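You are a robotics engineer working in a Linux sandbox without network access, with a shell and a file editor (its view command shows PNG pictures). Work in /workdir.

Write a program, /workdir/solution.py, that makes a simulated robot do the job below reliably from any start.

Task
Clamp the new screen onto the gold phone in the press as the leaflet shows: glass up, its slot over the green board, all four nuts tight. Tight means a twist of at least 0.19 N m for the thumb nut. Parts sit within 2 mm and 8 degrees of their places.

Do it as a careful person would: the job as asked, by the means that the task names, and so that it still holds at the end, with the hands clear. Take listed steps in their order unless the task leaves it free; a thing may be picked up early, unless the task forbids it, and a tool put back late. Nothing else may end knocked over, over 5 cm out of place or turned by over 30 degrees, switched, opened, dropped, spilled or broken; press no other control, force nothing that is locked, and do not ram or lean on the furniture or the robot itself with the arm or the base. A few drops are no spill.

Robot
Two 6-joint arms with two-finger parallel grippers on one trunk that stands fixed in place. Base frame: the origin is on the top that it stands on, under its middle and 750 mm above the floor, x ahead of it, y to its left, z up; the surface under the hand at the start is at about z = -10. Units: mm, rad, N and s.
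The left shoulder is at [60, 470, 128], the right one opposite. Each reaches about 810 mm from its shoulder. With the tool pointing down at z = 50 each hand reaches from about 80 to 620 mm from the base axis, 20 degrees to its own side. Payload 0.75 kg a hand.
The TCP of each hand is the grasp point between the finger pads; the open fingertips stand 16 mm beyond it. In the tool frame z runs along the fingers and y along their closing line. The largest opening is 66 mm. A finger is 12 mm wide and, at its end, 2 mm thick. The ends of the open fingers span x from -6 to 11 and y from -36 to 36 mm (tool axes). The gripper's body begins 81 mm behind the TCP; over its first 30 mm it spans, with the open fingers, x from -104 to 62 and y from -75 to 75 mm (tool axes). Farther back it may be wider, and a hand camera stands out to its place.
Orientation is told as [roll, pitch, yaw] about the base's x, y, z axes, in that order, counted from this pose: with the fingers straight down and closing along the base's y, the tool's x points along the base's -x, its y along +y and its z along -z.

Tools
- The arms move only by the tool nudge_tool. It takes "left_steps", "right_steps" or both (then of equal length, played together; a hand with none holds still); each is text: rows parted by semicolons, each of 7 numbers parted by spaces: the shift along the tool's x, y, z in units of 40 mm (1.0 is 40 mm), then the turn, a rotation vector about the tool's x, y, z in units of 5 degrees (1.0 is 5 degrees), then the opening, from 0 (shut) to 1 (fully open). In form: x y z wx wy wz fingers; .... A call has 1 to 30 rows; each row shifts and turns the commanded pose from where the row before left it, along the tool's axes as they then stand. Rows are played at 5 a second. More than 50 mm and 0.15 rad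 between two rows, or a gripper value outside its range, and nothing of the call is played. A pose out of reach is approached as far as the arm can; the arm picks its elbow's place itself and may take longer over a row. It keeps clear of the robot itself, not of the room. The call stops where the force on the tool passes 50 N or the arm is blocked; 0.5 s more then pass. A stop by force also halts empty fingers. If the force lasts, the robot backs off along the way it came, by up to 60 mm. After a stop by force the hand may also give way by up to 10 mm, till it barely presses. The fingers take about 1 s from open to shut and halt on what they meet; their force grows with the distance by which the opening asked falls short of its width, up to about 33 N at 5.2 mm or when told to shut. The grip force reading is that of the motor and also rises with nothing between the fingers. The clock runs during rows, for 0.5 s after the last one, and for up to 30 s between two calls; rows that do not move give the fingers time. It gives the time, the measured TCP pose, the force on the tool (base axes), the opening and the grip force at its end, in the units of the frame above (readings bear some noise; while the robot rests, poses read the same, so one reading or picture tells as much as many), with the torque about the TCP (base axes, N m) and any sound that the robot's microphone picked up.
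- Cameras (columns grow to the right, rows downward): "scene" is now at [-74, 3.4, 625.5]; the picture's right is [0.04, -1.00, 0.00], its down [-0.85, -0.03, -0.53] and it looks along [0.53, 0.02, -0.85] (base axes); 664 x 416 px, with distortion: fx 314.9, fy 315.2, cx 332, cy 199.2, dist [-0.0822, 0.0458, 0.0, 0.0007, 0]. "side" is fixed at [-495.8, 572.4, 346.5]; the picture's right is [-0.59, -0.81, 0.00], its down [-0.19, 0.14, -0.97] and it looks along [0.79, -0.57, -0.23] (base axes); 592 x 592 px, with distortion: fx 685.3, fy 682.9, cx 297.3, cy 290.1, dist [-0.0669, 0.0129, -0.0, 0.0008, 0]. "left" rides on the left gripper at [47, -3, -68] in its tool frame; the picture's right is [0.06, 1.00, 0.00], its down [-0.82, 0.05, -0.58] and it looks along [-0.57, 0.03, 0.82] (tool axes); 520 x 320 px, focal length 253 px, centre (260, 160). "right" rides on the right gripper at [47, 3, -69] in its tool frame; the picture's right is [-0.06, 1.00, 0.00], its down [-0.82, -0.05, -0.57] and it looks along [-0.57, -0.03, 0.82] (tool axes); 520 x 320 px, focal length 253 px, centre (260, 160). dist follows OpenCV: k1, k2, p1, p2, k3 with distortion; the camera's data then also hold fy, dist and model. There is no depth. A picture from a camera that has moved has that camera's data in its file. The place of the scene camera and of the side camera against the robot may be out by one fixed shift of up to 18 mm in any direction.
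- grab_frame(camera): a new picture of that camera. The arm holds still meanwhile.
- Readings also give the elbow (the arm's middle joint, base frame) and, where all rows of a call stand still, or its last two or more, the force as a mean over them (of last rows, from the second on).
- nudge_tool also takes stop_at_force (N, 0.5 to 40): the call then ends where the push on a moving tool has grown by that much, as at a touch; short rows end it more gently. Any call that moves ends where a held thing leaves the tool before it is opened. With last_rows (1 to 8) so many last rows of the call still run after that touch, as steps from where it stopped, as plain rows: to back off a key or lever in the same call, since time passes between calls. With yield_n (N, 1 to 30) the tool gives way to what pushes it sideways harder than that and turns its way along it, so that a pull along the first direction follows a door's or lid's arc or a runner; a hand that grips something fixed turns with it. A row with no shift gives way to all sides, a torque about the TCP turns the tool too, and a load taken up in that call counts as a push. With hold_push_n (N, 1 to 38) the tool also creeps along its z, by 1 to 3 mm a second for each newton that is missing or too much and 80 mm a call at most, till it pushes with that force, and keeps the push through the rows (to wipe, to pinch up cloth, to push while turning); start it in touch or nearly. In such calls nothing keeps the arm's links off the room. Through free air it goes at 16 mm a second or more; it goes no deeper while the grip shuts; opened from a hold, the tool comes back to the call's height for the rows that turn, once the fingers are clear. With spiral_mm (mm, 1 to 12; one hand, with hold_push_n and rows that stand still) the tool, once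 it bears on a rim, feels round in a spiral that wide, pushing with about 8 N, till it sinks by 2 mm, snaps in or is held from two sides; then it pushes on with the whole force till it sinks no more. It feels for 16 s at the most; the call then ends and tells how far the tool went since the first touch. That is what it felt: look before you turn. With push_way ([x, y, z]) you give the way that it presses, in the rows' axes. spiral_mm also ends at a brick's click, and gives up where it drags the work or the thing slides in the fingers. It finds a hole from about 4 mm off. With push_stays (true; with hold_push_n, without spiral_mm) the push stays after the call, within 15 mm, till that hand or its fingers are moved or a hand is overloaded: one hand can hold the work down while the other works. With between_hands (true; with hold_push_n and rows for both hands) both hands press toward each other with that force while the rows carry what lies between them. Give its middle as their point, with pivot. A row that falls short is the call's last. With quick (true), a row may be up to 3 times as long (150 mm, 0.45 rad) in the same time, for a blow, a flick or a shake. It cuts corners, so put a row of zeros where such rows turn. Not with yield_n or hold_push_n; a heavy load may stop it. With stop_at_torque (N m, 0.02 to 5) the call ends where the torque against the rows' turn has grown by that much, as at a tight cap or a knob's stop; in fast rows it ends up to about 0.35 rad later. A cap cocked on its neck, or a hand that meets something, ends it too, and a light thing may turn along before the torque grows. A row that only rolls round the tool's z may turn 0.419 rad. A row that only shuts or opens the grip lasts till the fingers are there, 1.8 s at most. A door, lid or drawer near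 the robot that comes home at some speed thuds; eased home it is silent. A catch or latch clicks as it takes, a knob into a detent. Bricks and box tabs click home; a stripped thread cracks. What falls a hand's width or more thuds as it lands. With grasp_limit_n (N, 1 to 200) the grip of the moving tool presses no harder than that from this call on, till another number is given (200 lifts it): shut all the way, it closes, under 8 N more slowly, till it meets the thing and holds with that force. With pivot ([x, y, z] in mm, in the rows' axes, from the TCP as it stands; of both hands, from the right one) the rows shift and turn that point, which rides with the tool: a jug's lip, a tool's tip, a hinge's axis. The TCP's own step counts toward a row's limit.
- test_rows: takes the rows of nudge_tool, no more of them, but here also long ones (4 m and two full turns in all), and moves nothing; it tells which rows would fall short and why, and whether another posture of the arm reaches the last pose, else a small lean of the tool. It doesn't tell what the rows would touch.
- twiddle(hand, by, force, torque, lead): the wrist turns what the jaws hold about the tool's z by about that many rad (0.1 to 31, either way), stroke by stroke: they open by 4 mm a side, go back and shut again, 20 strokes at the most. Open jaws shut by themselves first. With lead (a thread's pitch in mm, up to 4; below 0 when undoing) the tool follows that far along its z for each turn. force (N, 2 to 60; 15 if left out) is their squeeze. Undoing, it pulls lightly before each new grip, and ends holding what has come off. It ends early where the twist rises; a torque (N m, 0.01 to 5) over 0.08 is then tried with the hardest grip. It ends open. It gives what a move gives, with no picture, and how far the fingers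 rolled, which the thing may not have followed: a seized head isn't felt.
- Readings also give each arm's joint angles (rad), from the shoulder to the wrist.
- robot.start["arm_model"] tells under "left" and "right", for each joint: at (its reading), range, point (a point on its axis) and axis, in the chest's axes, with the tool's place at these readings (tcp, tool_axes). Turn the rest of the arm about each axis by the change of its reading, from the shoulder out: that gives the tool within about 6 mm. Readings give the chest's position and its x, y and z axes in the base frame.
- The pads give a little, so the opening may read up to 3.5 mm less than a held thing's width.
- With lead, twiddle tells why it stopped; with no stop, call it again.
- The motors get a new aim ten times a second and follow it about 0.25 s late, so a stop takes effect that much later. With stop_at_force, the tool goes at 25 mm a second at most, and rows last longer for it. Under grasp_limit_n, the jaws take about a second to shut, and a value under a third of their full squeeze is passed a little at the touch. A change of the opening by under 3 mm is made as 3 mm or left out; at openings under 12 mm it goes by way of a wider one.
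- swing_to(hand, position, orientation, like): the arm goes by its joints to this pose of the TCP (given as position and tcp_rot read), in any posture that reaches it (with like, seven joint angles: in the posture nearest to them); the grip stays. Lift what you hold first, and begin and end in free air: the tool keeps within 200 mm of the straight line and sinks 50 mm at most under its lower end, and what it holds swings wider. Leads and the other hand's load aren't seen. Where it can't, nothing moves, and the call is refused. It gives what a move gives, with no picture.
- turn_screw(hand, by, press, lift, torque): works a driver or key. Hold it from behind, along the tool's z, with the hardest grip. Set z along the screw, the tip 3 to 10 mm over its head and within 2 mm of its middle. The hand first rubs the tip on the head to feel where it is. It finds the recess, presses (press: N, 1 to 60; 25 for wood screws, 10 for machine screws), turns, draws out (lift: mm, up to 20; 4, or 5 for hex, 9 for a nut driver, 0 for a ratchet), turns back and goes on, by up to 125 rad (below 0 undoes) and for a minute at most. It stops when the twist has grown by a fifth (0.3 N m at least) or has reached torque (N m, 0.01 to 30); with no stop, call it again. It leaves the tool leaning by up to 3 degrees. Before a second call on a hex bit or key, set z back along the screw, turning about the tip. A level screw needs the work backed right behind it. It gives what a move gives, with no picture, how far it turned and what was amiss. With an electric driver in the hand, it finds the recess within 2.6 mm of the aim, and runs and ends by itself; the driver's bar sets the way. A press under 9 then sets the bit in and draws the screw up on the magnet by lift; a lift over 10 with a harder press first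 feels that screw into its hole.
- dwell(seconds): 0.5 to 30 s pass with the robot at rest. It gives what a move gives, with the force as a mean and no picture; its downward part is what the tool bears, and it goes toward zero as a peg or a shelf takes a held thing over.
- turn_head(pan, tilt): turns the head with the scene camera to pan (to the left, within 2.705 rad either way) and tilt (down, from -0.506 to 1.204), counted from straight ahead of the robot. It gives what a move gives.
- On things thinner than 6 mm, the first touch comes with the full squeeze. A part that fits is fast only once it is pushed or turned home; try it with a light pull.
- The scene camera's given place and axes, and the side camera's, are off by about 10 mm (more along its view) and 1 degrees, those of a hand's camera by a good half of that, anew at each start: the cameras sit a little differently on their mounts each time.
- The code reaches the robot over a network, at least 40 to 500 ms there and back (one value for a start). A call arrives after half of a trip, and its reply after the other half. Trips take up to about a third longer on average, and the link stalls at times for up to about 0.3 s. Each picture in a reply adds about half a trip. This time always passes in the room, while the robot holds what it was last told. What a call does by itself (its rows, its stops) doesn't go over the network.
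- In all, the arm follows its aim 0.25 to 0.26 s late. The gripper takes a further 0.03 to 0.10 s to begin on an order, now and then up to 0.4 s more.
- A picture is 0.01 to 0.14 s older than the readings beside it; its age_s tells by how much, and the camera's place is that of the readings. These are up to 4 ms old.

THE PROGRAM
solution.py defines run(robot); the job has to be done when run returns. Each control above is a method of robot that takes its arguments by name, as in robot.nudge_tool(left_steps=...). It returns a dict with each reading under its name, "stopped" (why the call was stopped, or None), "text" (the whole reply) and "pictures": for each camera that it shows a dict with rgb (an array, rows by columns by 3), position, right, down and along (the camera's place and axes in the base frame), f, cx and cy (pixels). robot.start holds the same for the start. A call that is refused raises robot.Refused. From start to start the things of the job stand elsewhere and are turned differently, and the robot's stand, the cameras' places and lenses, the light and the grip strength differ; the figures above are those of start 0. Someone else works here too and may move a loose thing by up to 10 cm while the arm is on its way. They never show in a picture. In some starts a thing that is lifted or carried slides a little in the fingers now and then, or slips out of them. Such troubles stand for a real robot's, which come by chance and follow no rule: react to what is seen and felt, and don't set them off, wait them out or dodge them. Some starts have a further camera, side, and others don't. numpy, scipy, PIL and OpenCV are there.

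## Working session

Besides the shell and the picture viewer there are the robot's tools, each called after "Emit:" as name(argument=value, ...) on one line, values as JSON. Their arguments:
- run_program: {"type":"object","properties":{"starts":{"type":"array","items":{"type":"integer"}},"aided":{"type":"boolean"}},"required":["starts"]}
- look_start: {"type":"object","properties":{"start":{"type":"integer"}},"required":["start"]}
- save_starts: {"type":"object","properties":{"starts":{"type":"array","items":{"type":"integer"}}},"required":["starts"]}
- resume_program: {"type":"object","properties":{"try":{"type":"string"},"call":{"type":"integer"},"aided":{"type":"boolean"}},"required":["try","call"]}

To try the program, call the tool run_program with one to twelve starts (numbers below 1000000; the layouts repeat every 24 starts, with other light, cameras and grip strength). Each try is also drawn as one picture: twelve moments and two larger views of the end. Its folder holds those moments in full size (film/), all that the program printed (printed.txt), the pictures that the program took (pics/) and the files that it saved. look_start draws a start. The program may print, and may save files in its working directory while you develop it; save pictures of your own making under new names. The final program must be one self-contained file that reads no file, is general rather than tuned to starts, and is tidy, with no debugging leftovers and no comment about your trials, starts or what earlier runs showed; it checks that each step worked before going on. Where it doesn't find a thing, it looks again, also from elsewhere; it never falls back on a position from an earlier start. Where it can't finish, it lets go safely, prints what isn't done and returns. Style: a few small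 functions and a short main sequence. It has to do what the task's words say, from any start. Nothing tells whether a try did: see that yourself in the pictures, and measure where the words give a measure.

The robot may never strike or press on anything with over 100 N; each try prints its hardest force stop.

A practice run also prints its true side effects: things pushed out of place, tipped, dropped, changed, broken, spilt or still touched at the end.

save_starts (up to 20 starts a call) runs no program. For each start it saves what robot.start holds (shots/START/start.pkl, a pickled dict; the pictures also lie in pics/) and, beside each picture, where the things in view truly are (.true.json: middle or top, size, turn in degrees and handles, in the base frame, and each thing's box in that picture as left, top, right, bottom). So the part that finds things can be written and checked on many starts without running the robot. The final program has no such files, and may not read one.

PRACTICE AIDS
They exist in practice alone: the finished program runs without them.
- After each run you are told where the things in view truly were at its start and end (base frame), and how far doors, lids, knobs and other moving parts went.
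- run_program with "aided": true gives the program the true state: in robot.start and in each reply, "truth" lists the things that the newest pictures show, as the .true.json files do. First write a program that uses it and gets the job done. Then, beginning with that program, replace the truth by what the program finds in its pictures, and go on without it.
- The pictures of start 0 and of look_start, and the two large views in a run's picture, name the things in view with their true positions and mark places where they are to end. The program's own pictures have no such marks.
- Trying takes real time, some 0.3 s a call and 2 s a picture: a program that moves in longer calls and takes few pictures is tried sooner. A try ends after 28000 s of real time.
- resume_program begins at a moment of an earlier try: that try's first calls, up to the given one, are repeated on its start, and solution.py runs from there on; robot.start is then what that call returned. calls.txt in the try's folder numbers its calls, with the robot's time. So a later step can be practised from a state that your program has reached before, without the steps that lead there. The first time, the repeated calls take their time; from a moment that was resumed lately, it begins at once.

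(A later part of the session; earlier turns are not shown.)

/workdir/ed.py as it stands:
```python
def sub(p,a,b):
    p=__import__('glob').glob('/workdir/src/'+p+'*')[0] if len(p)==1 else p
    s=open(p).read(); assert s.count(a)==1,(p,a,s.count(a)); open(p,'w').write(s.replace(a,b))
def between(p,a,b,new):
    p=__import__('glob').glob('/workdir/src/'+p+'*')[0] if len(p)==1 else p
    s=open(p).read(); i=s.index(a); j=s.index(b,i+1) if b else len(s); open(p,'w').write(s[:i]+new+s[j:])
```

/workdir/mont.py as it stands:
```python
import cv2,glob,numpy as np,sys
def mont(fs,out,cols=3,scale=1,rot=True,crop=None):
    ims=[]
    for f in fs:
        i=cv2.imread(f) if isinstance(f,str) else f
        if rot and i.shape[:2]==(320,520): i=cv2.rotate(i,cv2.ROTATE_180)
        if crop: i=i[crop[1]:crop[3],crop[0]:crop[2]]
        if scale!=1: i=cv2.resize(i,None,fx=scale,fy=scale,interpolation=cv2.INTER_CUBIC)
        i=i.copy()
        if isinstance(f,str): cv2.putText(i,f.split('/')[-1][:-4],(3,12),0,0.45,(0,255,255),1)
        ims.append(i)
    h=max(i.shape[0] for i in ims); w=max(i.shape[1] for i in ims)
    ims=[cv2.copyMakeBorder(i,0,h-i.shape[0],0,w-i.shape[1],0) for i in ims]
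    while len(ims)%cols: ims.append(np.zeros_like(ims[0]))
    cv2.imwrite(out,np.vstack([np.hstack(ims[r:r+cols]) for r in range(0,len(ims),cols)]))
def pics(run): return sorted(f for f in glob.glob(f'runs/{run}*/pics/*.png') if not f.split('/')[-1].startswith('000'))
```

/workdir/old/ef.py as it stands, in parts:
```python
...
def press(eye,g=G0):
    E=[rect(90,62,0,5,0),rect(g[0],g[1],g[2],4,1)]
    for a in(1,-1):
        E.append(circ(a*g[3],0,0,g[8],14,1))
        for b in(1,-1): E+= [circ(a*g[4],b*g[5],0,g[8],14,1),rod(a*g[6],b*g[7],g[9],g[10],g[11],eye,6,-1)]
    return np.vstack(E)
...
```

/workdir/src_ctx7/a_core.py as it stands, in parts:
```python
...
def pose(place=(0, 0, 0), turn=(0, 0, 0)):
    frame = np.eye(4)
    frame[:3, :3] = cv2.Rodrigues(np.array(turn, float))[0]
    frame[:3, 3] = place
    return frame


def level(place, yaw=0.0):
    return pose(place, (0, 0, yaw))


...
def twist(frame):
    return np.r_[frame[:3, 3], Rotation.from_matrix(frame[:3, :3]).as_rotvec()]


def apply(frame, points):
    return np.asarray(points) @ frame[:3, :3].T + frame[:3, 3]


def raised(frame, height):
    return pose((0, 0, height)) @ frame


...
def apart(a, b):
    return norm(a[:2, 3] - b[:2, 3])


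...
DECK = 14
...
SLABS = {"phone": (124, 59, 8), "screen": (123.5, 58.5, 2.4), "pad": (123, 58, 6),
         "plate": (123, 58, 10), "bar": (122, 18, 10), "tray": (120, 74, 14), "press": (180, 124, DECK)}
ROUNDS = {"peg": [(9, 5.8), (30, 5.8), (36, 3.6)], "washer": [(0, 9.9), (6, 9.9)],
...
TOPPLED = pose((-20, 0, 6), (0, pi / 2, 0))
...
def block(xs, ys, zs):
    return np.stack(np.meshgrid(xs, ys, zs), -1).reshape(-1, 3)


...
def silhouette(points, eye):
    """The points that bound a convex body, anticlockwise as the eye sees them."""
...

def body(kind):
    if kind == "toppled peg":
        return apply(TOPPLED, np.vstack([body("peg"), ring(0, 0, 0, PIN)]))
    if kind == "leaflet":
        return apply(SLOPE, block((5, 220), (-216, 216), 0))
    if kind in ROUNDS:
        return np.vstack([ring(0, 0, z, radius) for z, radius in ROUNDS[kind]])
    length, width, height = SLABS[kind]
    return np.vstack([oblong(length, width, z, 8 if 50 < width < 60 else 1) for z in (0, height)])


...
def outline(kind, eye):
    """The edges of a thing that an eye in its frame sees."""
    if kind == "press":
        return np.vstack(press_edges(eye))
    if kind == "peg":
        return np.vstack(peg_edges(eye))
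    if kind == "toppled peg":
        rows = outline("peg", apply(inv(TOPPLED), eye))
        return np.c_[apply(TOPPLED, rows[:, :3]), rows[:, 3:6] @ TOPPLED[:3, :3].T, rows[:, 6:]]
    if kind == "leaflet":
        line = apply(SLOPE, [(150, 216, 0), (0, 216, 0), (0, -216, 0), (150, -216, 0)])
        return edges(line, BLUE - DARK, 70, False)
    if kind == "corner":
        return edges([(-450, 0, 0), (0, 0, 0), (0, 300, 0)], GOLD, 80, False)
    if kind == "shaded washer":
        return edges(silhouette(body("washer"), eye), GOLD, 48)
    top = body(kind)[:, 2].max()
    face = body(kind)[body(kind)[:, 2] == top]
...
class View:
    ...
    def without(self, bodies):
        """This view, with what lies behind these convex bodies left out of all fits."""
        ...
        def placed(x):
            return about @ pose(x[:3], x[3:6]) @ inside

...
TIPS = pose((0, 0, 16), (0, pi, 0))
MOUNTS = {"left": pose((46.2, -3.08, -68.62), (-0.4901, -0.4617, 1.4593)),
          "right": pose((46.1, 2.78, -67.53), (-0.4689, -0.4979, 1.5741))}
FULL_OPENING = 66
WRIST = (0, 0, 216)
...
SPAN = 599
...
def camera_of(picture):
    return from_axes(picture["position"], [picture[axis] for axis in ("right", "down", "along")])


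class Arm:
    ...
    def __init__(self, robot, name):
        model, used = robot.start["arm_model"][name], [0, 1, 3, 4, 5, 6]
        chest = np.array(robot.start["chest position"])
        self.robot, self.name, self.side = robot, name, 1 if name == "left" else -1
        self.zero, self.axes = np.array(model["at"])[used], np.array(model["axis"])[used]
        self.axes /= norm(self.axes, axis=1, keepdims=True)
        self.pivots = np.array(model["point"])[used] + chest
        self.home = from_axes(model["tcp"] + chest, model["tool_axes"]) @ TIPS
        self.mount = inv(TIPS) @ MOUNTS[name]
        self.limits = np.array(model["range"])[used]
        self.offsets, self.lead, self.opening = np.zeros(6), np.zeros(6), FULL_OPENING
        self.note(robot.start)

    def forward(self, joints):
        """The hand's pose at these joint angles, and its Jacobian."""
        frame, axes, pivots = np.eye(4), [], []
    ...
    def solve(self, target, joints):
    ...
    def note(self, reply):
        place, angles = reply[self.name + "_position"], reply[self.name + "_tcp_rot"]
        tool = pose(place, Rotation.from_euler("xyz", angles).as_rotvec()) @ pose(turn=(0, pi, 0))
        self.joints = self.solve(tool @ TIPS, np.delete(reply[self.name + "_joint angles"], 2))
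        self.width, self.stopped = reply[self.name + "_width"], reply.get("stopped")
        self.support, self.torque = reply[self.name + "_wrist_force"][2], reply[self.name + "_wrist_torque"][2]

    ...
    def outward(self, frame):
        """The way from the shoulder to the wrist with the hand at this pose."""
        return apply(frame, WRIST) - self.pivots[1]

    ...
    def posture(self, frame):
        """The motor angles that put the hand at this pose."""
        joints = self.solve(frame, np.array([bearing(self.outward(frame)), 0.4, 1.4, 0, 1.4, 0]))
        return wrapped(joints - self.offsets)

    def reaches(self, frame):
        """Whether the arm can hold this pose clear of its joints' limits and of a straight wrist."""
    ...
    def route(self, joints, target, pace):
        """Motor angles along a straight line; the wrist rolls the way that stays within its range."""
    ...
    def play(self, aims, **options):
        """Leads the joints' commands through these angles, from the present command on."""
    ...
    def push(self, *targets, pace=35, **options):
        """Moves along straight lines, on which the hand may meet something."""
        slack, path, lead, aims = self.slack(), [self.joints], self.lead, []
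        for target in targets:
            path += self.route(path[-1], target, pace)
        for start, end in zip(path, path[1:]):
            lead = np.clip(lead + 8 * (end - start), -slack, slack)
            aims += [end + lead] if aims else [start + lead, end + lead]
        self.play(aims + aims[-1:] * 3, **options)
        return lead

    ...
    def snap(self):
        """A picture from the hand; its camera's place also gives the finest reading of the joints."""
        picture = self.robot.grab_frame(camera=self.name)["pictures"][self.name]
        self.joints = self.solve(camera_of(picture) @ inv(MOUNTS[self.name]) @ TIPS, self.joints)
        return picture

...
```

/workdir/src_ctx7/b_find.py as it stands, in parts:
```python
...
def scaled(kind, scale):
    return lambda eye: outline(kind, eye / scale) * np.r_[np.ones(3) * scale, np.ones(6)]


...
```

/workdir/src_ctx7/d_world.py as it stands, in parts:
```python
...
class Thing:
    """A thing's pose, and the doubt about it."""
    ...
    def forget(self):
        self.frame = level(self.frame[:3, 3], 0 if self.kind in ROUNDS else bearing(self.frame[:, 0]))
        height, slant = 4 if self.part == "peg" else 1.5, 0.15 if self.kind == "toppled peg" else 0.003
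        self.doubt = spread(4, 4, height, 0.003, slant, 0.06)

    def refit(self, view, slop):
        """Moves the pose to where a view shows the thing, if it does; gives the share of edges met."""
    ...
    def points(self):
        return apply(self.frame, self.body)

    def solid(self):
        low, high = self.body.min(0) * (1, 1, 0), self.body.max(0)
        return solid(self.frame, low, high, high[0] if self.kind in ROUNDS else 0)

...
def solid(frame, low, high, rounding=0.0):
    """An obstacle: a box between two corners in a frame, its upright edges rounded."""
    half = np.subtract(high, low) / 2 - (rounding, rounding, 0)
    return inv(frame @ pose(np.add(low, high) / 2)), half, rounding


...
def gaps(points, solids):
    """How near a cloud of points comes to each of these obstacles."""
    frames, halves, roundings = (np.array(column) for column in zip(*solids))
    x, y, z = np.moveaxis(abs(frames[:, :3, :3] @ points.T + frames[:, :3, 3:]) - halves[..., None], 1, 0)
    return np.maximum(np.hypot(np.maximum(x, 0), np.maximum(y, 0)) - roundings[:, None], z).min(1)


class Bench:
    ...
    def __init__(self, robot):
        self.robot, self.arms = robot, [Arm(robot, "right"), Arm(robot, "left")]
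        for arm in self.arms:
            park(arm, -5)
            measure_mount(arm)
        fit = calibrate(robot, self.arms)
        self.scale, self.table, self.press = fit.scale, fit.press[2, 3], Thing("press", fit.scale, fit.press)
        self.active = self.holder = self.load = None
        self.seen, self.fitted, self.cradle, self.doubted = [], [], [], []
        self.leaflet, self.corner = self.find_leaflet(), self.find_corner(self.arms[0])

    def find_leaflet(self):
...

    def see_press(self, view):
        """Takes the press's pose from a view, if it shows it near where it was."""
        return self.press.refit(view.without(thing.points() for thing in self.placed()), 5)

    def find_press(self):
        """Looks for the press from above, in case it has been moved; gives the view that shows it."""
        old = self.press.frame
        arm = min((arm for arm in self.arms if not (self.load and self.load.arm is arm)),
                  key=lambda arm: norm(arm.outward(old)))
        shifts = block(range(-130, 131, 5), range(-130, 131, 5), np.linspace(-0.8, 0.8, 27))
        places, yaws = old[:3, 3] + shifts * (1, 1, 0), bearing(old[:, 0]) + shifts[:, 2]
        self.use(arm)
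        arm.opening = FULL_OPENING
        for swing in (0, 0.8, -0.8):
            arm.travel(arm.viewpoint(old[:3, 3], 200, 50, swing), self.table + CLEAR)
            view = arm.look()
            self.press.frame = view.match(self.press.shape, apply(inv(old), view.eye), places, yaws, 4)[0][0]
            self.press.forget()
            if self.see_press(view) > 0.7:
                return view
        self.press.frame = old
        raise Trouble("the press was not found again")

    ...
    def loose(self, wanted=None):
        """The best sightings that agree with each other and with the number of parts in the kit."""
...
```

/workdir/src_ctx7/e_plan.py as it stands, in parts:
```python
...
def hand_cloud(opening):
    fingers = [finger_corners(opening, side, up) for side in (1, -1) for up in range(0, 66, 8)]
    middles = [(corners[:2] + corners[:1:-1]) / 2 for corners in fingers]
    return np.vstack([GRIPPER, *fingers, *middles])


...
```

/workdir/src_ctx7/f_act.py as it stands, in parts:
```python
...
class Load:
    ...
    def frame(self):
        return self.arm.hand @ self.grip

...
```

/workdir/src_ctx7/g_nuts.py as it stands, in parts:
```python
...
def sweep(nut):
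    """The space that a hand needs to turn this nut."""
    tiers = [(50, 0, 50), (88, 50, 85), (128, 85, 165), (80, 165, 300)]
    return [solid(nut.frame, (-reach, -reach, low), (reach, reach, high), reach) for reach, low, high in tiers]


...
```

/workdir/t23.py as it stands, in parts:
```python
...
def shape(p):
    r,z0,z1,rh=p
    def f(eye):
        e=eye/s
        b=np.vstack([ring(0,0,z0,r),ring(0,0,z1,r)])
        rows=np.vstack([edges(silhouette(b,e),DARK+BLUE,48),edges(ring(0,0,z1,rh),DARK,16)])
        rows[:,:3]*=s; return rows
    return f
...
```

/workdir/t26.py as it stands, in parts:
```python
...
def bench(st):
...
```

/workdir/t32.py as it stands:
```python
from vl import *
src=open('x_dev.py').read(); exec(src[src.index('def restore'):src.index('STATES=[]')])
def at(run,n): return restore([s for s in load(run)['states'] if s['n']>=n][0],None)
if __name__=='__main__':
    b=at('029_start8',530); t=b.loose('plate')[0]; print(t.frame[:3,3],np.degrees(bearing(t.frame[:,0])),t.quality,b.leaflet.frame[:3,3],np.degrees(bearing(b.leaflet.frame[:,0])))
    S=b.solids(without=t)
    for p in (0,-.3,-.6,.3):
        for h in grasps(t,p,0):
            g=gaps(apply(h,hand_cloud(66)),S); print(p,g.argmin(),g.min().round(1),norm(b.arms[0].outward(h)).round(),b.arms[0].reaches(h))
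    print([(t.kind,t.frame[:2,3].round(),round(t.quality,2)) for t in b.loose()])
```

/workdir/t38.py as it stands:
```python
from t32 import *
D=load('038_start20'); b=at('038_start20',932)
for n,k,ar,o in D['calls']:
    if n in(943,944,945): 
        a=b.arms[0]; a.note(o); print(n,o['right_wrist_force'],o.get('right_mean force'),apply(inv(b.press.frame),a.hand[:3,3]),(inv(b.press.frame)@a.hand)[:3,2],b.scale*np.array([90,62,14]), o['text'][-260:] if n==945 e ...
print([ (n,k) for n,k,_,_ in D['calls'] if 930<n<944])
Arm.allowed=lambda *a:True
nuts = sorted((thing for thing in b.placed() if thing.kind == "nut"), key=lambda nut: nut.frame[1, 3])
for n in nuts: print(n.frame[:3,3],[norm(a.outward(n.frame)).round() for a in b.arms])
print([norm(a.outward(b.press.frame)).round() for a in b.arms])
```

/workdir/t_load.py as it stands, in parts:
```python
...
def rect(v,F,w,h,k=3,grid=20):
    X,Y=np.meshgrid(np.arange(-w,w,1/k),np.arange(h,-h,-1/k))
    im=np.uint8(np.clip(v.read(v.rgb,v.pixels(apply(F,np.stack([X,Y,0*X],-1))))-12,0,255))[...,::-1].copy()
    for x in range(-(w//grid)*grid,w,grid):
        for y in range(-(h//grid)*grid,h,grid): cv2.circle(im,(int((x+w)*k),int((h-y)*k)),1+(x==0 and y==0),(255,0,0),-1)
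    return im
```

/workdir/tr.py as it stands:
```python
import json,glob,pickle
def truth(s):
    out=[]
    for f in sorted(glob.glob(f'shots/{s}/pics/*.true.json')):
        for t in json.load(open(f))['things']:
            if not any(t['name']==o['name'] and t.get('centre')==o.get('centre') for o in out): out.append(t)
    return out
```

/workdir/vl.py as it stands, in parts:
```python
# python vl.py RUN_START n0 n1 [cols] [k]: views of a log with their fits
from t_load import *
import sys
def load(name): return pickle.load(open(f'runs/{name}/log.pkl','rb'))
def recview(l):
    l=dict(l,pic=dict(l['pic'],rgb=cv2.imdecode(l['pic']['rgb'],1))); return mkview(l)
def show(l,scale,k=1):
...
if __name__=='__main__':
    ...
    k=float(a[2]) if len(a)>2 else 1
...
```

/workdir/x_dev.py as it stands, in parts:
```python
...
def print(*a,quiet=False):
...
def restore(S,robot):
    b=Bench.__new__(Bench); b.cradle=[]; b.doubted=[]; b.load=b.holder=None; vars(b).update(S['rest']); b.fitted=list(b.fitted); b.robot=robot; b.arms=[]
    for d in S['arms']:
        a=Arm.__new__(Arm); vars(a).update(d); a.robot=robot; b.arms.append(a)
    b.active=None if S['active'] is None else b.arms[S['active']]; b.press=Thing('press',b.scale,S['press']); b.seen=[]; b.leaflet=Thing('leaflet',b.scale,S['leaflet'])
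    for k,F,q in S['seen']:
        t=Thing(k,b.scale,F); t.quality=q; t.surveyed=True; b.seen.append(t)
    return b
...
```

View /workdir/v/a.png

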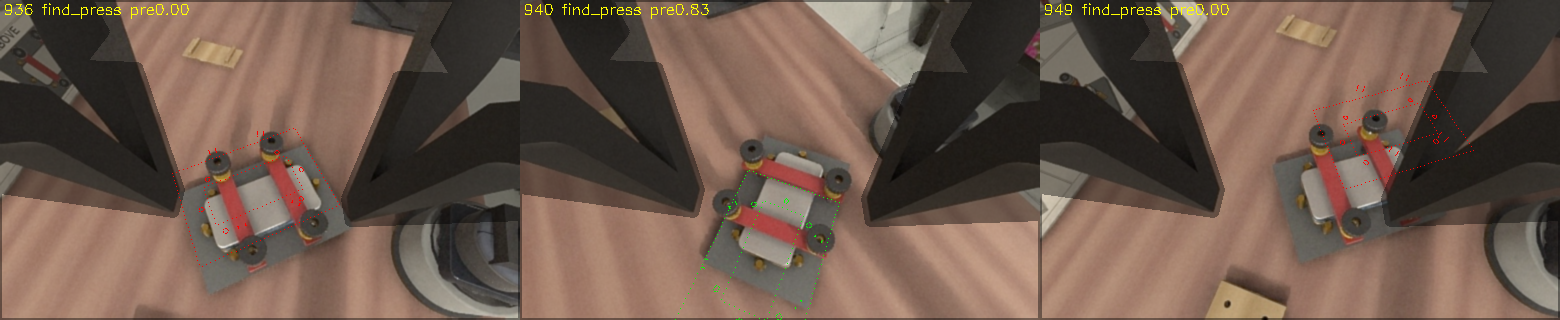

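```bash
cd /workdir && cat t26.py t_load.py; cat >> t38.py <<'E'
arm=b.arms[1]; bench=b
corners = apply(bench.press.frame, block((-77, 77), (-46, 46), DECK + 10) * bench.scale)
solids = bench.solids() + [thing.solid() for thing in bench.placed() if thing.kind != "peg"]+sweep(nuts[0])
print(len(bench.solids()),len(solids),[(t.kind,t.frame[:2,3].round()) for t in b.loose()])
for c in corners:
    hands = [pose(c, (tilt * np.cos(way), tilt * np.sin(way), 0)) @ level((0, 0, 0), yaw) for tilt, way, yaw in product((0.4, 0.65, 0.85), np.arange(12) * pi / 6, np.arange(8) * pi / 4)]
    g=np.array([gaps(apply(h,hand_cloud(0)),solids) for h in hands]); ok=g.min(1)>.5
    i=g.min(1).argmax()
    print(c.round(),ok.sum(),g[i].min(),g[i].argmin(),sum(arm.reaches(h) for h,o in zip(hands,ok) if o),sum(arm.reaches(h) and arm.reaches(raised(h,76)) for h,o in zip(hands,ok) if o))
    print([arm.posture(h).round(1).tolist() for h,o in zip(hands,ok) if o and norm(arm.outward(h))<SPAN][::12])
E
python t38.py | tail -9
```

```text
# offline planner check on all layouts from the truth
from t_load import *
from tr import truth
import sys
def bench(st):
    T=truth(st); p=[t for t in T if t['name']=='press base'][0]; s=p['size'][0]/180
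    b=Bench.__new__(Bench); b.scale=s; b.table=p['foot_top_z'][0]; b.press=Thing('press',s,level((*p['centre'][:2],b.table),np.radians(p['yaw']))); b.seen=[];b.fitted=[];b.active=b.load=b.holder=None;b.cradle=[];b.doubted=[]
    class R:
        start=pickle.load(open(f'shots/{st}/start.pkl','rb'))
        def test_rows(s,**k): R.tests+=1; return dict(text='')
        tests=0
        def turn_head(s,**k): pass
        def grab_frame(s,camera): return s.start
    b.robot=R(); b.arms=[Arm(b.robot,'right'),Arm(b.robot,'left')]; b.corner,b.leaflet=pickle.load(open('rooms.pkl','rb'))[st]
    if st==3: b.corner=level((700,-660,b.table),-.09); b.leaflet=pose((38,-10,0))@b.leaflet
    b.leaflet=Thing('leaflet',s,b.leaflet)
    for t in T:
        k=[k for k in COUNTS if k in t['name'].split()]
        if k and 'centre' in t:
            x=Thing('toppled peg' if k[0]=='peg' and t.get('tilt',0)>45 else k[0],s,level((*t['centre'][:2],t['centre'][2]-5.8*s if t.get('tilt',0)>45 else t['foot_top_z'][0]),np.radians(t['yaw']+90*(k[0]=='bar')))); x.quality=1; b.seen.append(x)
    return b
if __name__=='__main__':
  for st in map(int,sys.argv[1:]) if sys.argv[1:] else range(24):
    b=bench(st); print(st,end=': '); t0=time.time()
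    for part in SEATS:
        while b.missing(part):
            seats=free_seats(b,part); things=[t for t in b.loose() if t.part==part]; seat=seats[0]
            if things:
                goals=b.press.frame@seats
                try:
                    m=next_move(b,things,goals); grip=inv(m.pick)@m.thing.frame@m.thing.posture
                    if m.cost>(8 if part in STACK else 4) or m.goals is not goals: print(m.thing.kind,m.arm.name[0],m.style,'%.0f'%m.cost,'' if m.goals is goals else 'RELAY',end='| ')
                    if m.goals is goals:
                        h=next(ways_to_put(b,m.arm,m.thing,grip,goals))[1]; seat=min(seats,key=lambda s:norm(b.press.frame@s@inv(grip)-h))
                    b.take(m.thing); b.active=m.arm
                except Trouble as e: print('FAIL',part,things[0].frame[:2,3],np.degrees(bearing(things[0].frame[:,0])).round(),end='| '); b.take(things[0])
            b.fitted.append((part,seat))
    print('%.0fs'%(time.time()-t0),b.robot.tests)
import glob
exec(''.join(open(f).read() for f in sorted(glob.glob('/workdir/src/*.py'))))
import pickle,time
from mont import mont
np.set_printoptions(suppress=True,precision=2,linewidth=170)
def draw(view,items,k=2,crop=None):
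    o=cv2.resize(np.uint8(np.clip((view.rgb-12)/255,0,1)**.75*255*(.6+.4*view.free[...,None]))[...,::-1],None,fx=k,fy=k,interpolation=cv2.INTER_CUBIC)
    for it in items:
        shape,T=it[:2]; col=it[2] if len(it)>2 else (0,255,0)
        for p in view.pixels(apply(T,shape(apply(inv(T),view.eye))[:,:3])):
            if abs(p).max()<5000: cv2.circle(o,(int((p[0]+.5)*k),int((p[1]+.5)*k)),1 if k>2 else 0,col,-1)
    return o
def scaled(kind,s):
    def f(eye):
        r=outline(kind,eye/s); r[:,:3]*=s; return r
    return f
import json
def loadpic(f):
    j=json.load(open(f[:-4]+'.json')); j['rgb']=cv2.imread(f)[...,::-1]; return j
def mkview(l):
    return View(l['pic'],l['hand']@l['mount']).without(apply(l['hand'],p) for p in finger_bodies(l['width']))
def rect(v,F,w,h,k=3,grid=20):
    X,Y=np.meshgrid(np.arange(-w,w,1/k),np.arange(h,-h,-1/k))
    im=np.uint8(np.clip(v.read(v.rgb,v.pixels(apply(F,np.stack([X,Y,0*X],-1))))-12,0,255))[...,::-1].copy()
    for x in range(-(w//grid)*grid,w,grid):
        for y in range(-(h//grid)*grid,h,grid): cv2.circle(im,(int((x+w)*k),int((h-y)*k)),1+(x==0 and y==0),(255,0,0),-1)
    return im
[np.float64(512.0), np.float64(481.0)]
25 43 [('tray', array([243., 216.]))]
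[175. -64.  15.] 0 -11.906359832082188 40 0 0
[]
[279.  34.  15.] 10 7.9098803311080275 40 10 10
[[0.8, 0.7, 1.4, 0.6, 1.3, 1.5]]
[116.  -1.  15.] 0 -1.5450192826888314 31 0 0
[]
[221.  97.  15.] 58 8.659917399587195 1 29 29Traceback (most recent call last):
  File "/workdir/t38.py", line 20, in <module>
    print([arm.posture(h).round(1).tolist() for h,o in zip(hands,ok) if o and norm(arm.outward(h))<SPAN][::12])
           ~~~~~~~~~~~^^^
  File "<string>", line 425, in posture
  File "<string>", line 397, in solve
t_load.Trouble: a pose is out of the left arm's reach
```

```bash
cd /workdir && ./tt 038_start0 855 912 | cut -c1-110 | grep -v "move z19\|move z100"
```

```text
 855 turn 4.81 roll 2.13 T 0.14 w 23.8 z66.8 [352.6 -6.8]
 856 grip 36.6 0.1
 860 move z84.3 [ 0.1 0.1 -5. 0.2 0.4 0.1] F [-0.4 -0.7 -5.5]
 863 move z107.7 [ 2.4 -3.3 -6.1 -1.1 0. 0.2] F [-8.6 -7.5 -0.6]
 864 move z47.4 [ 1.6 1.2 -0.9 0.1 0.3 -0.2] F [2. 0.8 3.6]
 865 hold_down z12.4 [ 1.1 2.5 4.2 0.5 -0.1 -0.3] F [2.2 1. 6.1]
 866 HOLD right [354. -46.6 7. ] [ 0.4 -0.7 0.6] 13.6 t 1705 1489.0
 868 move z82.0 [-1. -0.7 0.3 -0.1 0.3 -0.6] F [ 2.4 -8.3 1.9]
 869 refit nut 0.87 [ 1.3 -1.4 0.9 0.1 0. 1.2] z63.4
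 871 trim [ 2.2 -0.7] moved [ 1.2 -0.5]
 872 reach_round z62.9 [ 0.1 0.4 -2.4 0.1 -0.1 -0.1] F [ 0.3 -0.9 3.3]
 874 turn 4.81 roll -2.10 T 0.06 w 23.8 z59.9 [263.2 -8.6]
 875 turn 4.81 roll -2.12 T 0.15 w 23.8 z59.3 [262.2 -8.7]
 876 turn 4.81 roll -2.11 T 0.09 w 23.8 z58.8 [262.4 -8.8]
 877 turn 4.81 roll -2.12 T 0.09 w 23.8 z59.0 [261.7 -8.7]
 878 turn 4.81 roll -2.12 T 0.12 w 23.8 z58.9 [261.8 -8.7]
 879 turn 4.81 roll -2.12 T 0.1 w 23.8 z58.5 [261.9 -8.7]
 880 grip 37.0 0.1
 881 HOLD right [354. -46.6 7. ] [ 0.4 -0.7 0.6] 13.6 t 1965 1549.8
 883 move z82.3 [1.5 0.6 0.2 0. 0. 0.1] F [-0.2 2.8 2.1]
 884 refit nut 0.75 [ 0.3 -0.6 0.6 0.1 0. 5.7] z63.4
 886 trim [-1.2 -1.1] moved [-1.8 -1.1]
 887 reach_round z62.9 [ 0.4 -0.8 0.7 -0.1 -0.1 0. ] F [ 1.6 -1. 3.4]
 889 turn 4.81 roll -2.10 T 0.06 w 24.4 z63.0 [355. 50.8]
 890 turn 4.81 roll -2.12 T 0.13 w 23.8 z63.2 [354.7 50.9]
 891 turn 4.81 roll -2.12 T 0.07 w 23.8 z62.9 [356.7 51.1]
 892 turn 4.81 roll -2.12 T 0.07 w 23.8 z62.8 [356.9 51.1]
 893 turn 4.81 roll -2.11 T 0.09 w 23.8 z62.2 [356. 51.]
 894 turn 4.81 roll -2.12 T 0.1 w 23.8 z62.6 [355.8 51. ]
 895 grip 36.6 0.2
 896 HOLD right [354. -46.6 7. ] [ 0.4 -0.7 0.6] 13.6 t 2222 1612.1
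 898 move z82.0 [ 0.6 0. -0.1 -0.2 -0. 0.3] F [ 0.4 -0.8 3.7]
 899 refit nut 0.85 [ 0.9 -1.4 1.1 0. 0. 0.7] z63.7
 901 trim [ 0.2 -1.6] moved [-1.2 -0.8]
 902 reach_round z63.2 [ 0.5 -2.6 2.1 -0.5 -0.3 -0.1] F [ 0.7 -0.6 3.7]
 !! stopped 904 row 17 (left hand): the held thing left the tool; the commanded pose is now the
 904 turn 4.81 roll -0.32 T -0.12 w 3.3 z66.7 [251.7 52. ]
 TROUBLE 904 check_grip
Setback: the fingers lost a nut.
 905 grip 14.9 0.1
 908 move z86.7 [ -0.9 -0.8 -11.9 0.1 -0.1 -0.1] F [-1. -0.6 -5.2]
 912 refit press 1.00 [-2.9 3.8 0.5 -0.1 0. 2.5] z-0.3
```

```bash
cd /workdir && cat t36.py && python t36.py 12 038_start17:415,85:262-330 038_start0:333,270:50-236 038_start14:248,11:50-200 038_start14:270,-244:281-380 038_start14:280,-160:270-330 038_start21:393,-133:774-900 038_start21:140,-380:774-900 038_start23:294,400:50-100 038_start17:263,386:50-100 && python -c "
import cv2;print(cv2.imread('v/a.png').shape)"
```

```text
# python t36.py cols RUN:x,y:a-b ...: crops of all views that show a place
from vl import *
out=[]
for a in sys.argv[2:]:
    r,p,ns=a.split(':'); D=load(r); p=np.array([*map(float,p.split(',')),D['states'][0]['rest']['table']+8]); n0,n1=map(int,ns.split('-'))
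    for l in D['log']:
        if n0<=l['n']<=n1:
            v=recview(l); c=v.pixels(p[None])
            if v.read(v.free,c)[0]>.9 and norm(v.eye-p)<450:
                im=cv2.imdecode(l['pic']['rgb'],1)[...,::-1]; h=int(45*253/norm(v.eye-p))
                o=cv2.rotate(cv2.resize(cv2.getRectSubPix(im,(2*h,2*h),tuple(map(float,c[0]))),(170,170),interpolation=cv2.INTER_CUBIC),cv2.ROTATE_180)
                cv2.putText(o,'%s %d %s'%(r.split('start')[1],l['n'],l['by'][:4]),(2,12),0,.45,(255,255,0),1); out.append(o)
mont(out,'v/a.png',int(sys.argv[1]),rot=False)
(1020, 2040, 3)
```

View /workdir/v/a.png

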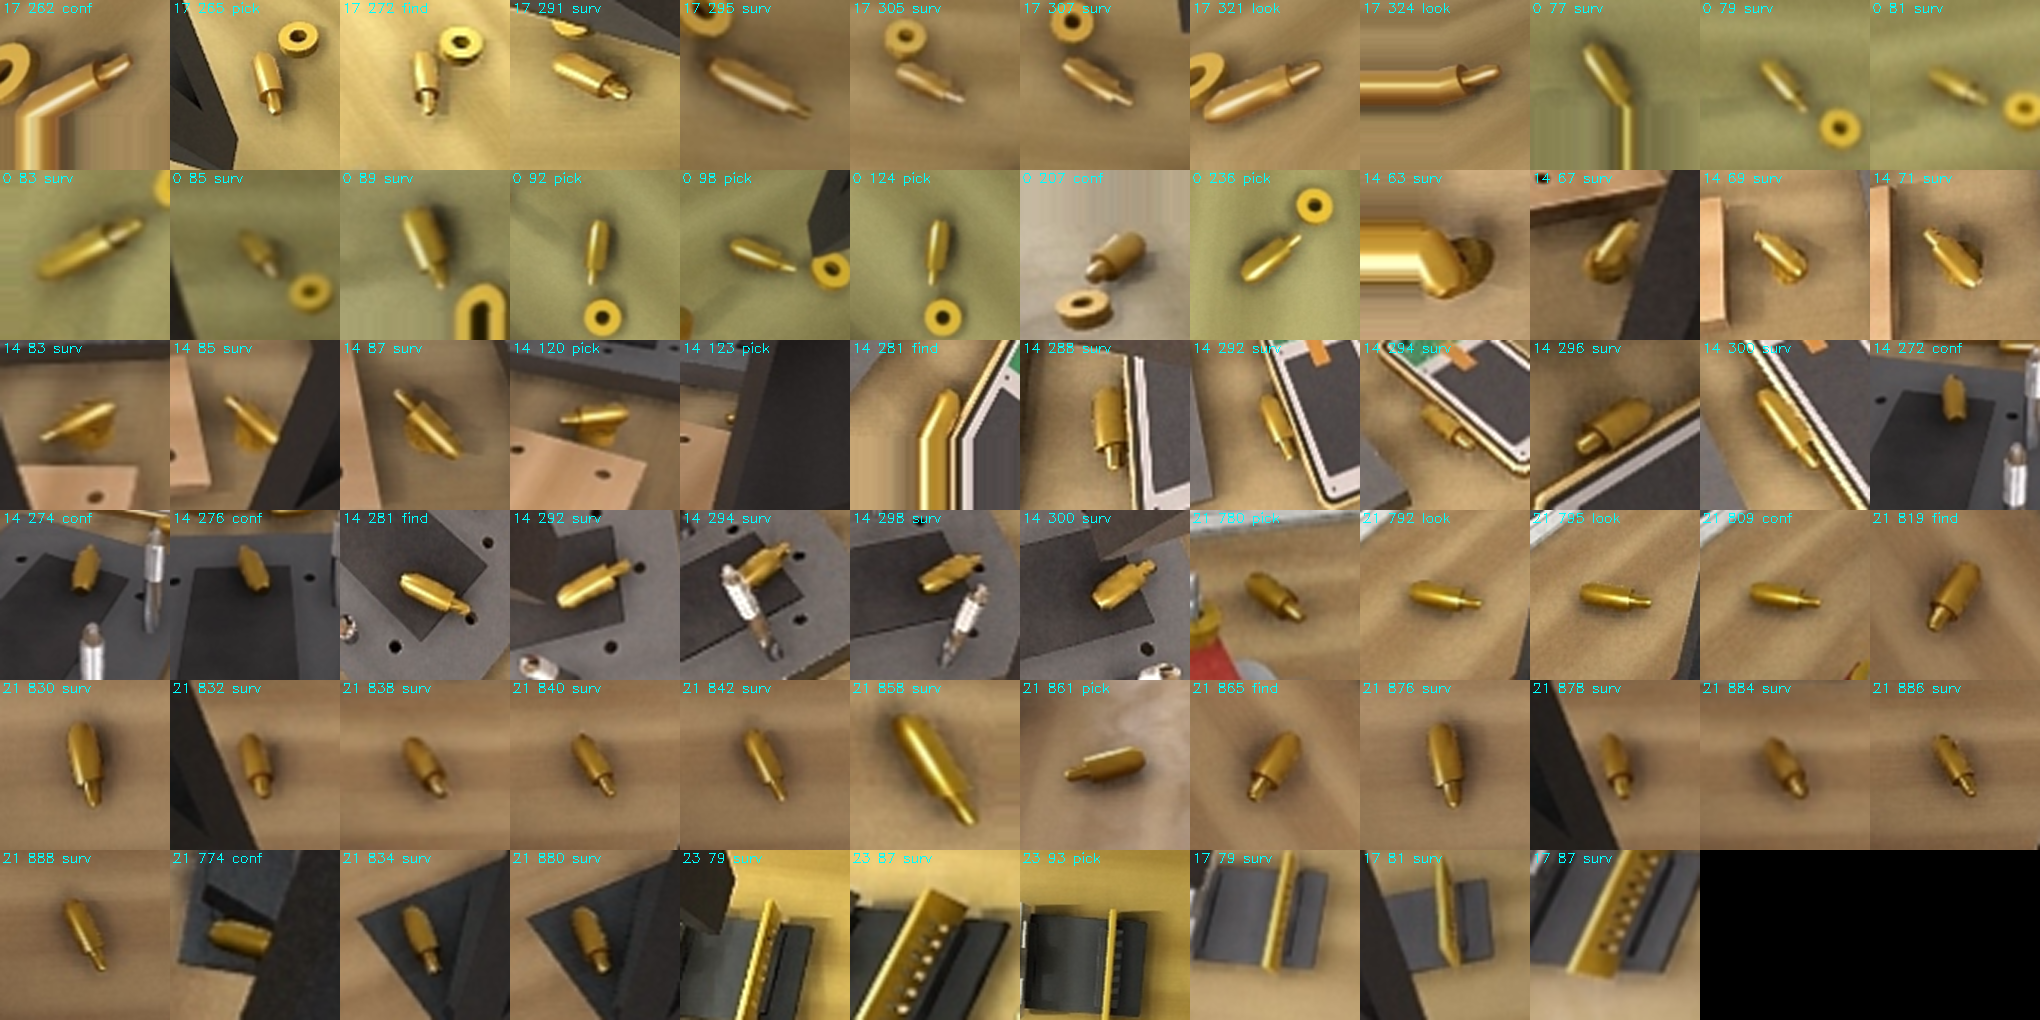

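```bash
cd /workdir && grep -l "fitted 20" runs/*/trace.txt | cut -d/ -f2 | tr '\n' ' '; ls runs/029_start4 runs/029_start4/film; python - <<'E'
import numpy as np,glob
np.set_printoptions(suppress=True,precision=1,linewidth=150)
for f in sorted(glob.glob('runs/034*/R.npy')):
    R=np.load(f); print(f,len(R)); print(R[R[:,6]>0])
E
```

```text
023_start17 024_start17 029_start3 029_start4 029_start9 038_start0 038_start13 038_start15 038_start20 runs/029_start4:
calls.txt
film
film.png
log.pkl
pics
printed.txt
solution.py
trace.txt

runs/029_start4/film:
00_0s.png
01_51s.png
02_103s.png
03_210s.png
04_323s.png
05_508s.png
06_738s.png
07_913s.png
08_1131s.png
09_1477s.png
10_1821s.png
11_2186s.png
runs/034_start1/R.npy 56
[]
runs/034_start10/R.npy 50
[[  3.    5.   -1.2  -1.4   9.   11.4   9.    0.  972. ]]
runs/034_start11/R.npy 50
[[  3.    0.    0.9   0.2   4.8   3.1   9.    0.  809. ]
 [  0.    0.   -0.4  -1.2  -0.    3.8   9.    0.  880. ]]
runs/034_start6/R.npy 25
[[  4.    3.    0.2  -0.6  -0.8  11.9   9.    0.  149. ]
 [  0.    0.    0.3  -0.2   0.2   5.2   9.    0.  265. ]
 [  3.    0.   -0.3  -0.7   4.    2.9   1.    0.  434. ]
 [  2.    5.   -1.1  -1.1   7.6  11.8   9.    0.  646. ]]
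runs/034_start8/R.npy 47
[[  3.    1.    0.3  -0.5   4.6   8.7   9.    0.  242. ]
 [  3.    0.    0.2  -0.6   5.    2.9   9.    0.  289. ]
 [  2.    0.    4.2  -1.8   1.9   6.6   9.    0.  762. ]
 [  2.    0.    3.7   0.4   1.2   6.5   9.    0.  947. ]]
runs/034_start9/R.npy 47
[[  3.    3.   -0.1   0.7   4.4   8.5   9.    0.  952. ]]
```

```bash
cd /workdir && cat > t39.py <<'E'
# last views that show the whole press
from vl import *
out=[]
for r in sys.argv[2:]:
    D=load(r); S=D['states'][-1]; F=S['press']
    for l in D['log']:
        for k,f,q in l['fits']:
            if k=='press' and q and l['n']>S['n']: F=f
    L=[l for l in D['log'] if l['hand'][2,3]>70 and apart(l['hand'],F)<130][-2:]
    for l in L:
        v=recview(l); o=rect(v,F@pose((0,0,36)),110,85,2,1000); cv2.putText(o,'%s %d'%(r,l['n']),(2,12),0,.45,(255,255,0),1); out.append(o)
mont(out,'v/a.png',int(sys.argv[1]),rot=False)
E
python t39.py 4 029_start3 029_start4 029_start9 038_start0 038_start13 038_start15
```

```text
(no output)
```

View /workdir/v/a.png

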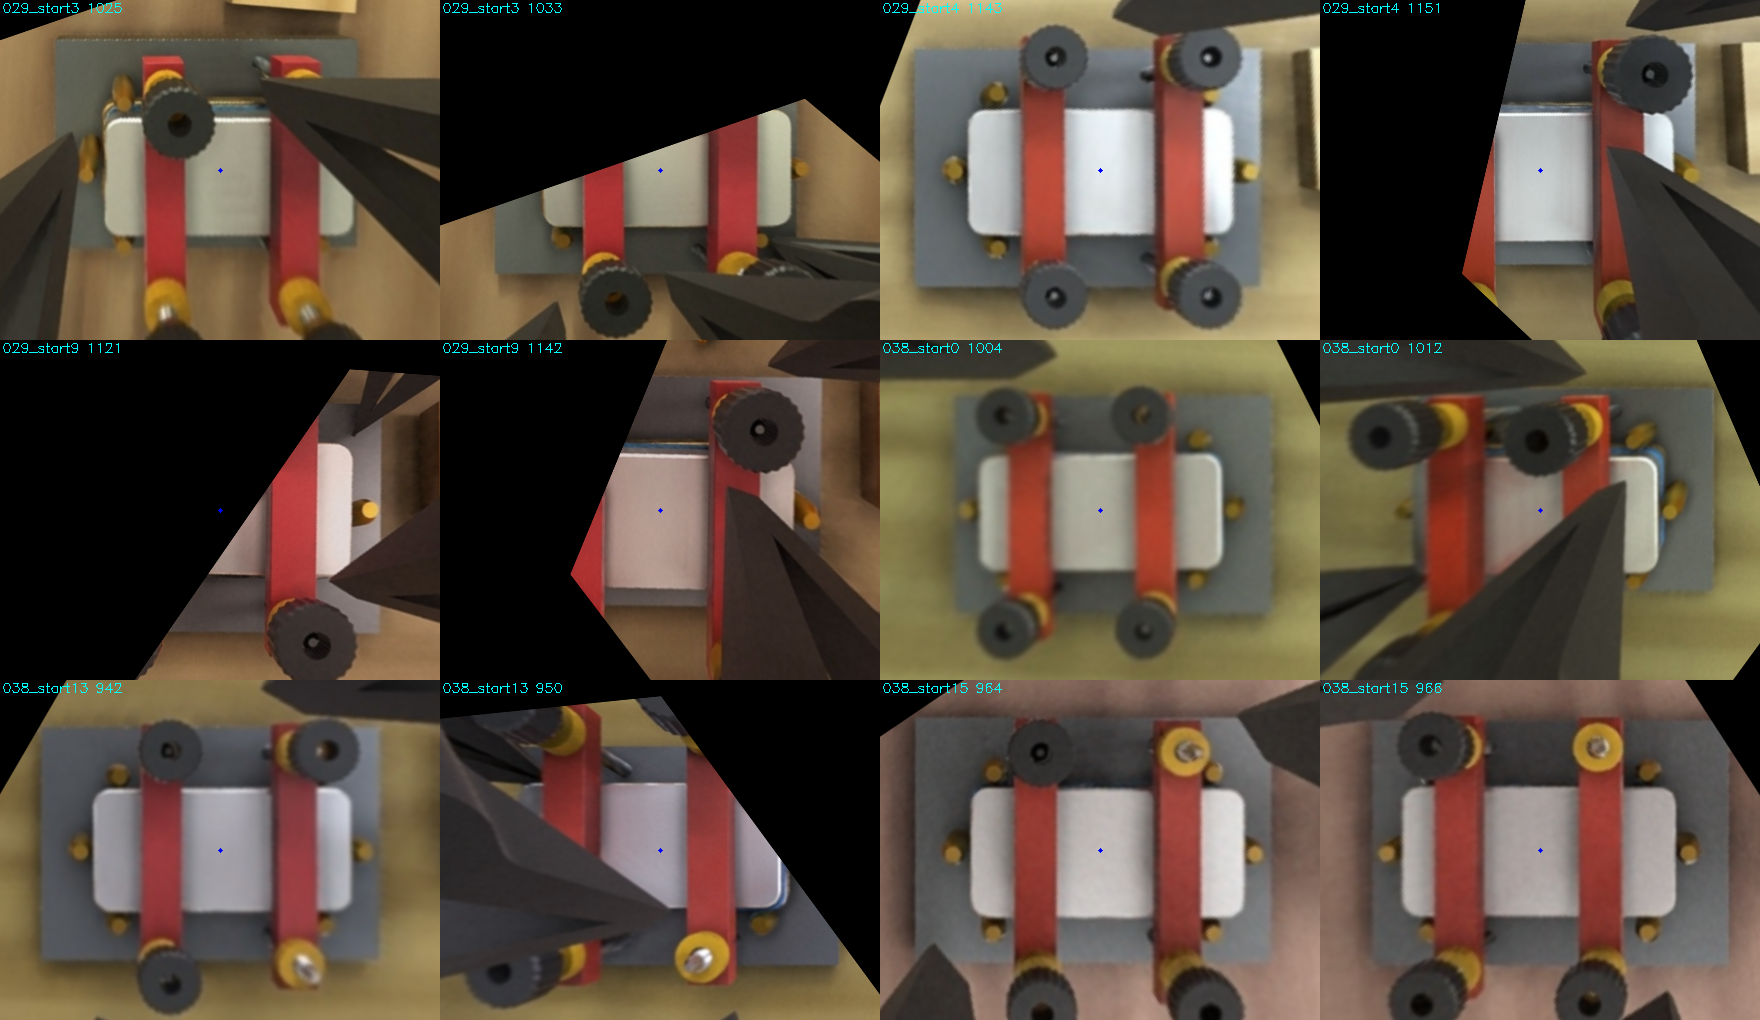

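```bash
cd /workdir
cat > p2.py <<'E'
from ed import *
# 1 given camera mount
between('a','MOUNTS = {','FULL_OPENING = 66','')
sub('a','''        self.mount = inv(TIPS) @ MOUNTS[name]
''','')
sub('a','''        self.note(robot.start)
''','''        self.note(robot.start)
        self.mount = inv(self.hand) @ camera_of(robot.start["pictures"][name])
        self.told_mount, self.snaps = self.mount, 1
''')
sub('a','''        self.joints = self.solve(camera_of(picture) @ inv(MOUNTS[self.name]) @ TIPS, self.joints)
''','''        self.snaps += 1
        drift = twist(inv(self.forward(self.joints)[0] @ self.told_mount) @ camera_of(picture)) / self.snaps
        self.told_mount = self.told_mount @ pose(drift[:3], drift[3:])
        self.joints = self.solve(camera_of(picture) @ inv(self.told_mount), self.joints)
''')
# corners
sub('a','''        for target in targets:
            path += self.route(path[-1], target, pace)
''','''        for target in targets:
            path += self.route(path[-1], target, pace)
            path += path[-1:] * 2
''')
sub('a','self.play(aims + aims[-1:] * 3, **options)','self.play(aims + aims[-1:], **options)')
# composite press
sub('a','''def body(kind):''','''def hidden(spots, points, eye):
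    """Which of these spots the eye sees within the bounds of a convex body, or close beside them."""
    rays = silhouette(points, eye) - eye
    outward = np.cross(rays, np.roll(rays, -1, axis=0))
    return ((spots - eye) @ outward.T < 2 * norm(outward, axis=1)).all(1)


def moved(frame, rows):
    return np.c_[apply(frame, rows[:, :3]), rows[:, 3:6] @ frame[:3, :3].T, rows[:, 6:]]


def body(kind):''')
sub('a','''        rows = outline("peg", apply(inv(TOPPLED), eye))
        return np.c_[apply(TOPPLED, rows[:, :3]), rows[:, 3:6] @ TOPPLED[:3, :3].T, rows[:, 6:]]
''','''        return moved(TOPPLED, outline("peg", apply(inv(TOPPLED), eye)))
''')
sub('a','"tray": (120, 74, 14), "press": (180, 124, DECK)}','"tray": (120, 74, 14), "cradle": (116, 50, 11),\n         "press": (180, 124, DECK)}')
sub('d','''        self.leaflet, self.corner = self.find_leaflet()''','''        self.press.shape = self.assembly
        self.leaflet, self.corner = self.find_leaflet()''')
between('d','    def see_press(self','    def find_press','''    def assembly(self, eye):
        """The edges that an eye in the press's frame sees of it, and of the bars and washers on it."""
        rows = scaled("press", self.scale)(eye)
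        for thing in (Thing(kind, self.scale, seat) for kind, seat in self.fitted):
            rows = rows[~hidden(rows[:, :3], thing.points(), eye)]
            if thing.kind in ("bar", "washer"):
                rows = np.vstack([rows, moved(thing.frame, thing.shape(apply(inv(thing.frame), eye))[::2])])
        return rows

    def see_press(self, view):
        """Takes the press's pose from a view, if it shows it near where it was."""
        return self.press.refit(view, 5)

''')
sub('x_dev.py',"b.seen=[]; b.leaflet=Thing(","b.press.shape=b.assembly; b.seen=[]; b.leaflet=Thing(")
E
python p2.py; cat > t40.py <<'E'
# composite press model on the logged views: old share vs new, and the shift from the last pose
from t32 import *
for r in sys.argv[1:]:
    D=load(r); out={}
    for l in D['log']:
        P=[f for f in l['fits'] if f[0]=='press']
        S=[s for s in D['states'] if s['n']<l['n']]
        if P and S and len(S[-1]['rest']['fitted'])>=6:
            i=max(i for i,s in enumerate(D['states']) if s['n']<l['n'])
            nf=int([x for x in open(f'runs/{r}/trace.txt') if x.startswith('step')][i].split()[1])
            if nf<10: continue
            b=restore(S[-1],None); b.fitted=b.fitted[:nf]; b.press.frame=P[0][1]; b.press.forget(); v=recview(l)
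            if l['by']=='look': v=v.without([apply(l['fits'][0][1],body(l['fits'][0][0])*b.scale)])
            q=b.see_press(v); e=twist(inv(P[0][1])@b.press.frame)
            out.setdefault((l['by'],(nf-8)//4),[]).append((P[0][2],q,norm(e[:2]),e[2],np.degrees(e[5])))
    for k,o in out.items():
        o=np.array(o); print(r,k,len(o),'old fails',(o[:,0]==0).sum(),'new q mean %.2f min %.2f'%(o[:,1].mean(),o[:,1].min()),'shift med %.1f max %.1f'%(np.median(o[:,2]),o[:,2].max()),'dz %.1f'%o[:,3].mean(),'yaw max %.1f'%abs(o[:,4]).max())
E
python t40.py 038_start0 038_start21 038_start20 038_start15
```

```text
038_start0 ('find_press', 0) 1 old fails 0 new q mean 0.94 min 0.94 shift med 0.1 max 0.1 dz 0.4 yaw max 0.0
038_start0 ('look', 0) 4 old fails 0 new q mean 0.98 min 0.95 shift med 0.4 max 0.9 dz -0.1 yaw max 0.1
038_start0 ('confirm', 0) 2 old fails 0 new q mean 0.89 min 0.85 shift med 0.1 max 0.2 dz -0.1 yaw max 0.1
038_start0 ('look', 1) 12 old fails 0 new q mean 0.72 min 0.63 shift med 0.6 max 1.1 dz 0.3 yaw max 0.4
038_start0 ('confirm', 1) 4 old fails 0 new q mean 0.70 min 0.59 shift med 0.4 max 1.0 dz 0.2 yaw max 0.3
038_start0 ('look', 2) 8 old fails 0 new q mean 0.68 min 0.60 shift med 0.3 max 0.7 dz -0.1 yaw max 0.3
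038_start0 ('confirm', 2) 4 old fails 0 new q mean 0.43 min 0.00 shift med 0.4 max 0.4 dz 0.1 yaw max 0.4
038_start0 ('find_press', 3) 8 old fails 0 new q mean 0.72 min 0.00 shift med 0.2 max 0.5 dz 1.1 yaw max 0.2
038_start21 ('find_press', 0) 1 old fails 0 new q mean 0.97 min 0.97 shift med 0.0 max 0.0 dz 0.0 yaw max 0.0
038_start21 ('look', 0) 4 old fails 0 new q mean 0.95 min 0.91 shift med 0.2 max 0.5 dz 0.2 yaw max 0.2
038_start21 ('confirm', 0) 2 old fails 0 new q mean 0.89 min 0.84 shift med 0.1 max 0.1 dz 0.0 yaw max 0.3
038_start21 ('look', 1) 8 old fails 2 new q mean 0.79 min 0.72 shift med 1.0 max 2.3 dz -0.3 yaw max 1.3
038_start21 ('confirm', 1) 6 old fails 0 new q mean 0.69 min 0.60 shift med 0.6 max 1.6 dz -0.2 yaw max 0.8
038_start21 ('look', 2) 10 old fails 4 new q mean 0.56 min 0.00 shift med 0.5 max 1.6 dz 0.2 yaw max 0.4
038_start21 ('confirm', 2) 7 old fails 0 new q mean 0.68 min 0.57 shift med 0.5 max 1.0 dz 0.1 yaw max 0.4
038_start21 ('find_press', 2) 17 old fails 8 new q mean 0.43 min 0.00 shift med 0.2 max 0.4 dz -0.0 yaw max 0.2
038_start20 ('find_press', 0) 1 old fails 0 new q mean 0.86 min 0.86 shift med 0.1 max 0.1 dz -0.1 yaw max 0.0
038_start20 ('look', 0) 7 old fails 0 new q mean 0.93 min 0.84 shift med 0.1 max 2.4 dz 0.0 yaw max 0.3
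038_start20 ('confirm', 0) 2 old fails 0 new q mean 0.83 min 0.81 shift med 0.1 max 0.2 dz -0.1 yaw max 0.3
038_start20 ('look', 1) 8 old fails 0 new q mean 0.70 min 0.62 shift med 0.4 max 0.9 dz 0.1 yaw max 0.4
038_start20 ('confirm', 1) 5 old fails 0 new q mean 0.66 min 0.57 shift med 0.3 max 0.5 dz -0.3 yaw max 0.2
038_start20 ('look', 2) 8 old fails 0 new q mean 0.67 min 0.61 shift med 0.4 max 0.8 dz -0.6 yaw max 0.2
038_start20 ('confirm', 2) 4 old fails 0 new q mean 0.29 min 0.00 shift med 0.1 max 0.7 dz -0.0 yaw max 0.2
038_start20 ('find_press', 3) 21 old fails 20 new q mean 0.14 min 0.00 shift med 0.0 max 2.4 dz 0.3 yaw max 3.6
038_start15 ('find_press', 0) 3 old fails 0 new q mean 0.94 min 0.93 shift med 0.0 max 0.1 dz 0.0 yaw max 0.0
038_start15 ('look', 0) 8 old fails 0 new q mean 0.99 min 0.97 shift med 0.0 max 0.1 dz 0.2 yaw max 0.1
038_start15 ('confirm', 0) 2 old fails 0 new q mean 0.90 min 0.89 shift med 0.1 max 0.2 dz -0.1 yaw max 0.1
038_start15 ('look', 1) 10 old fails 0 new q mean 0.72 min 0.65 shift med 0.5 max 0.8 dz 0.2 yaw max 0.3
038_start15 ('confirm', 1) 6 old fails 0 new q mean 0.71 min 0.64 shift med 0.5 max 0.7 dz 0.3 yaw max 0.3
038_start15 ('look', 2) 8 old fails 0 new q mean 0.66 min 0.57 shift med 0.5 max 0.8 dz -0.0 yaw max 0.7
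038_start15 ('confirm', 2) 4 old fails 0 new q mean 0.31 min 0.00 shift med 0.2 max 0.6 dz 0.2 yaw max 0.1
038_start15 ('find_press', 3) 21 old fails 21 new q mean 0.00 min 0.00 shift med 0.0 max 0.0 dz 0.0 yaw max 0.0
```

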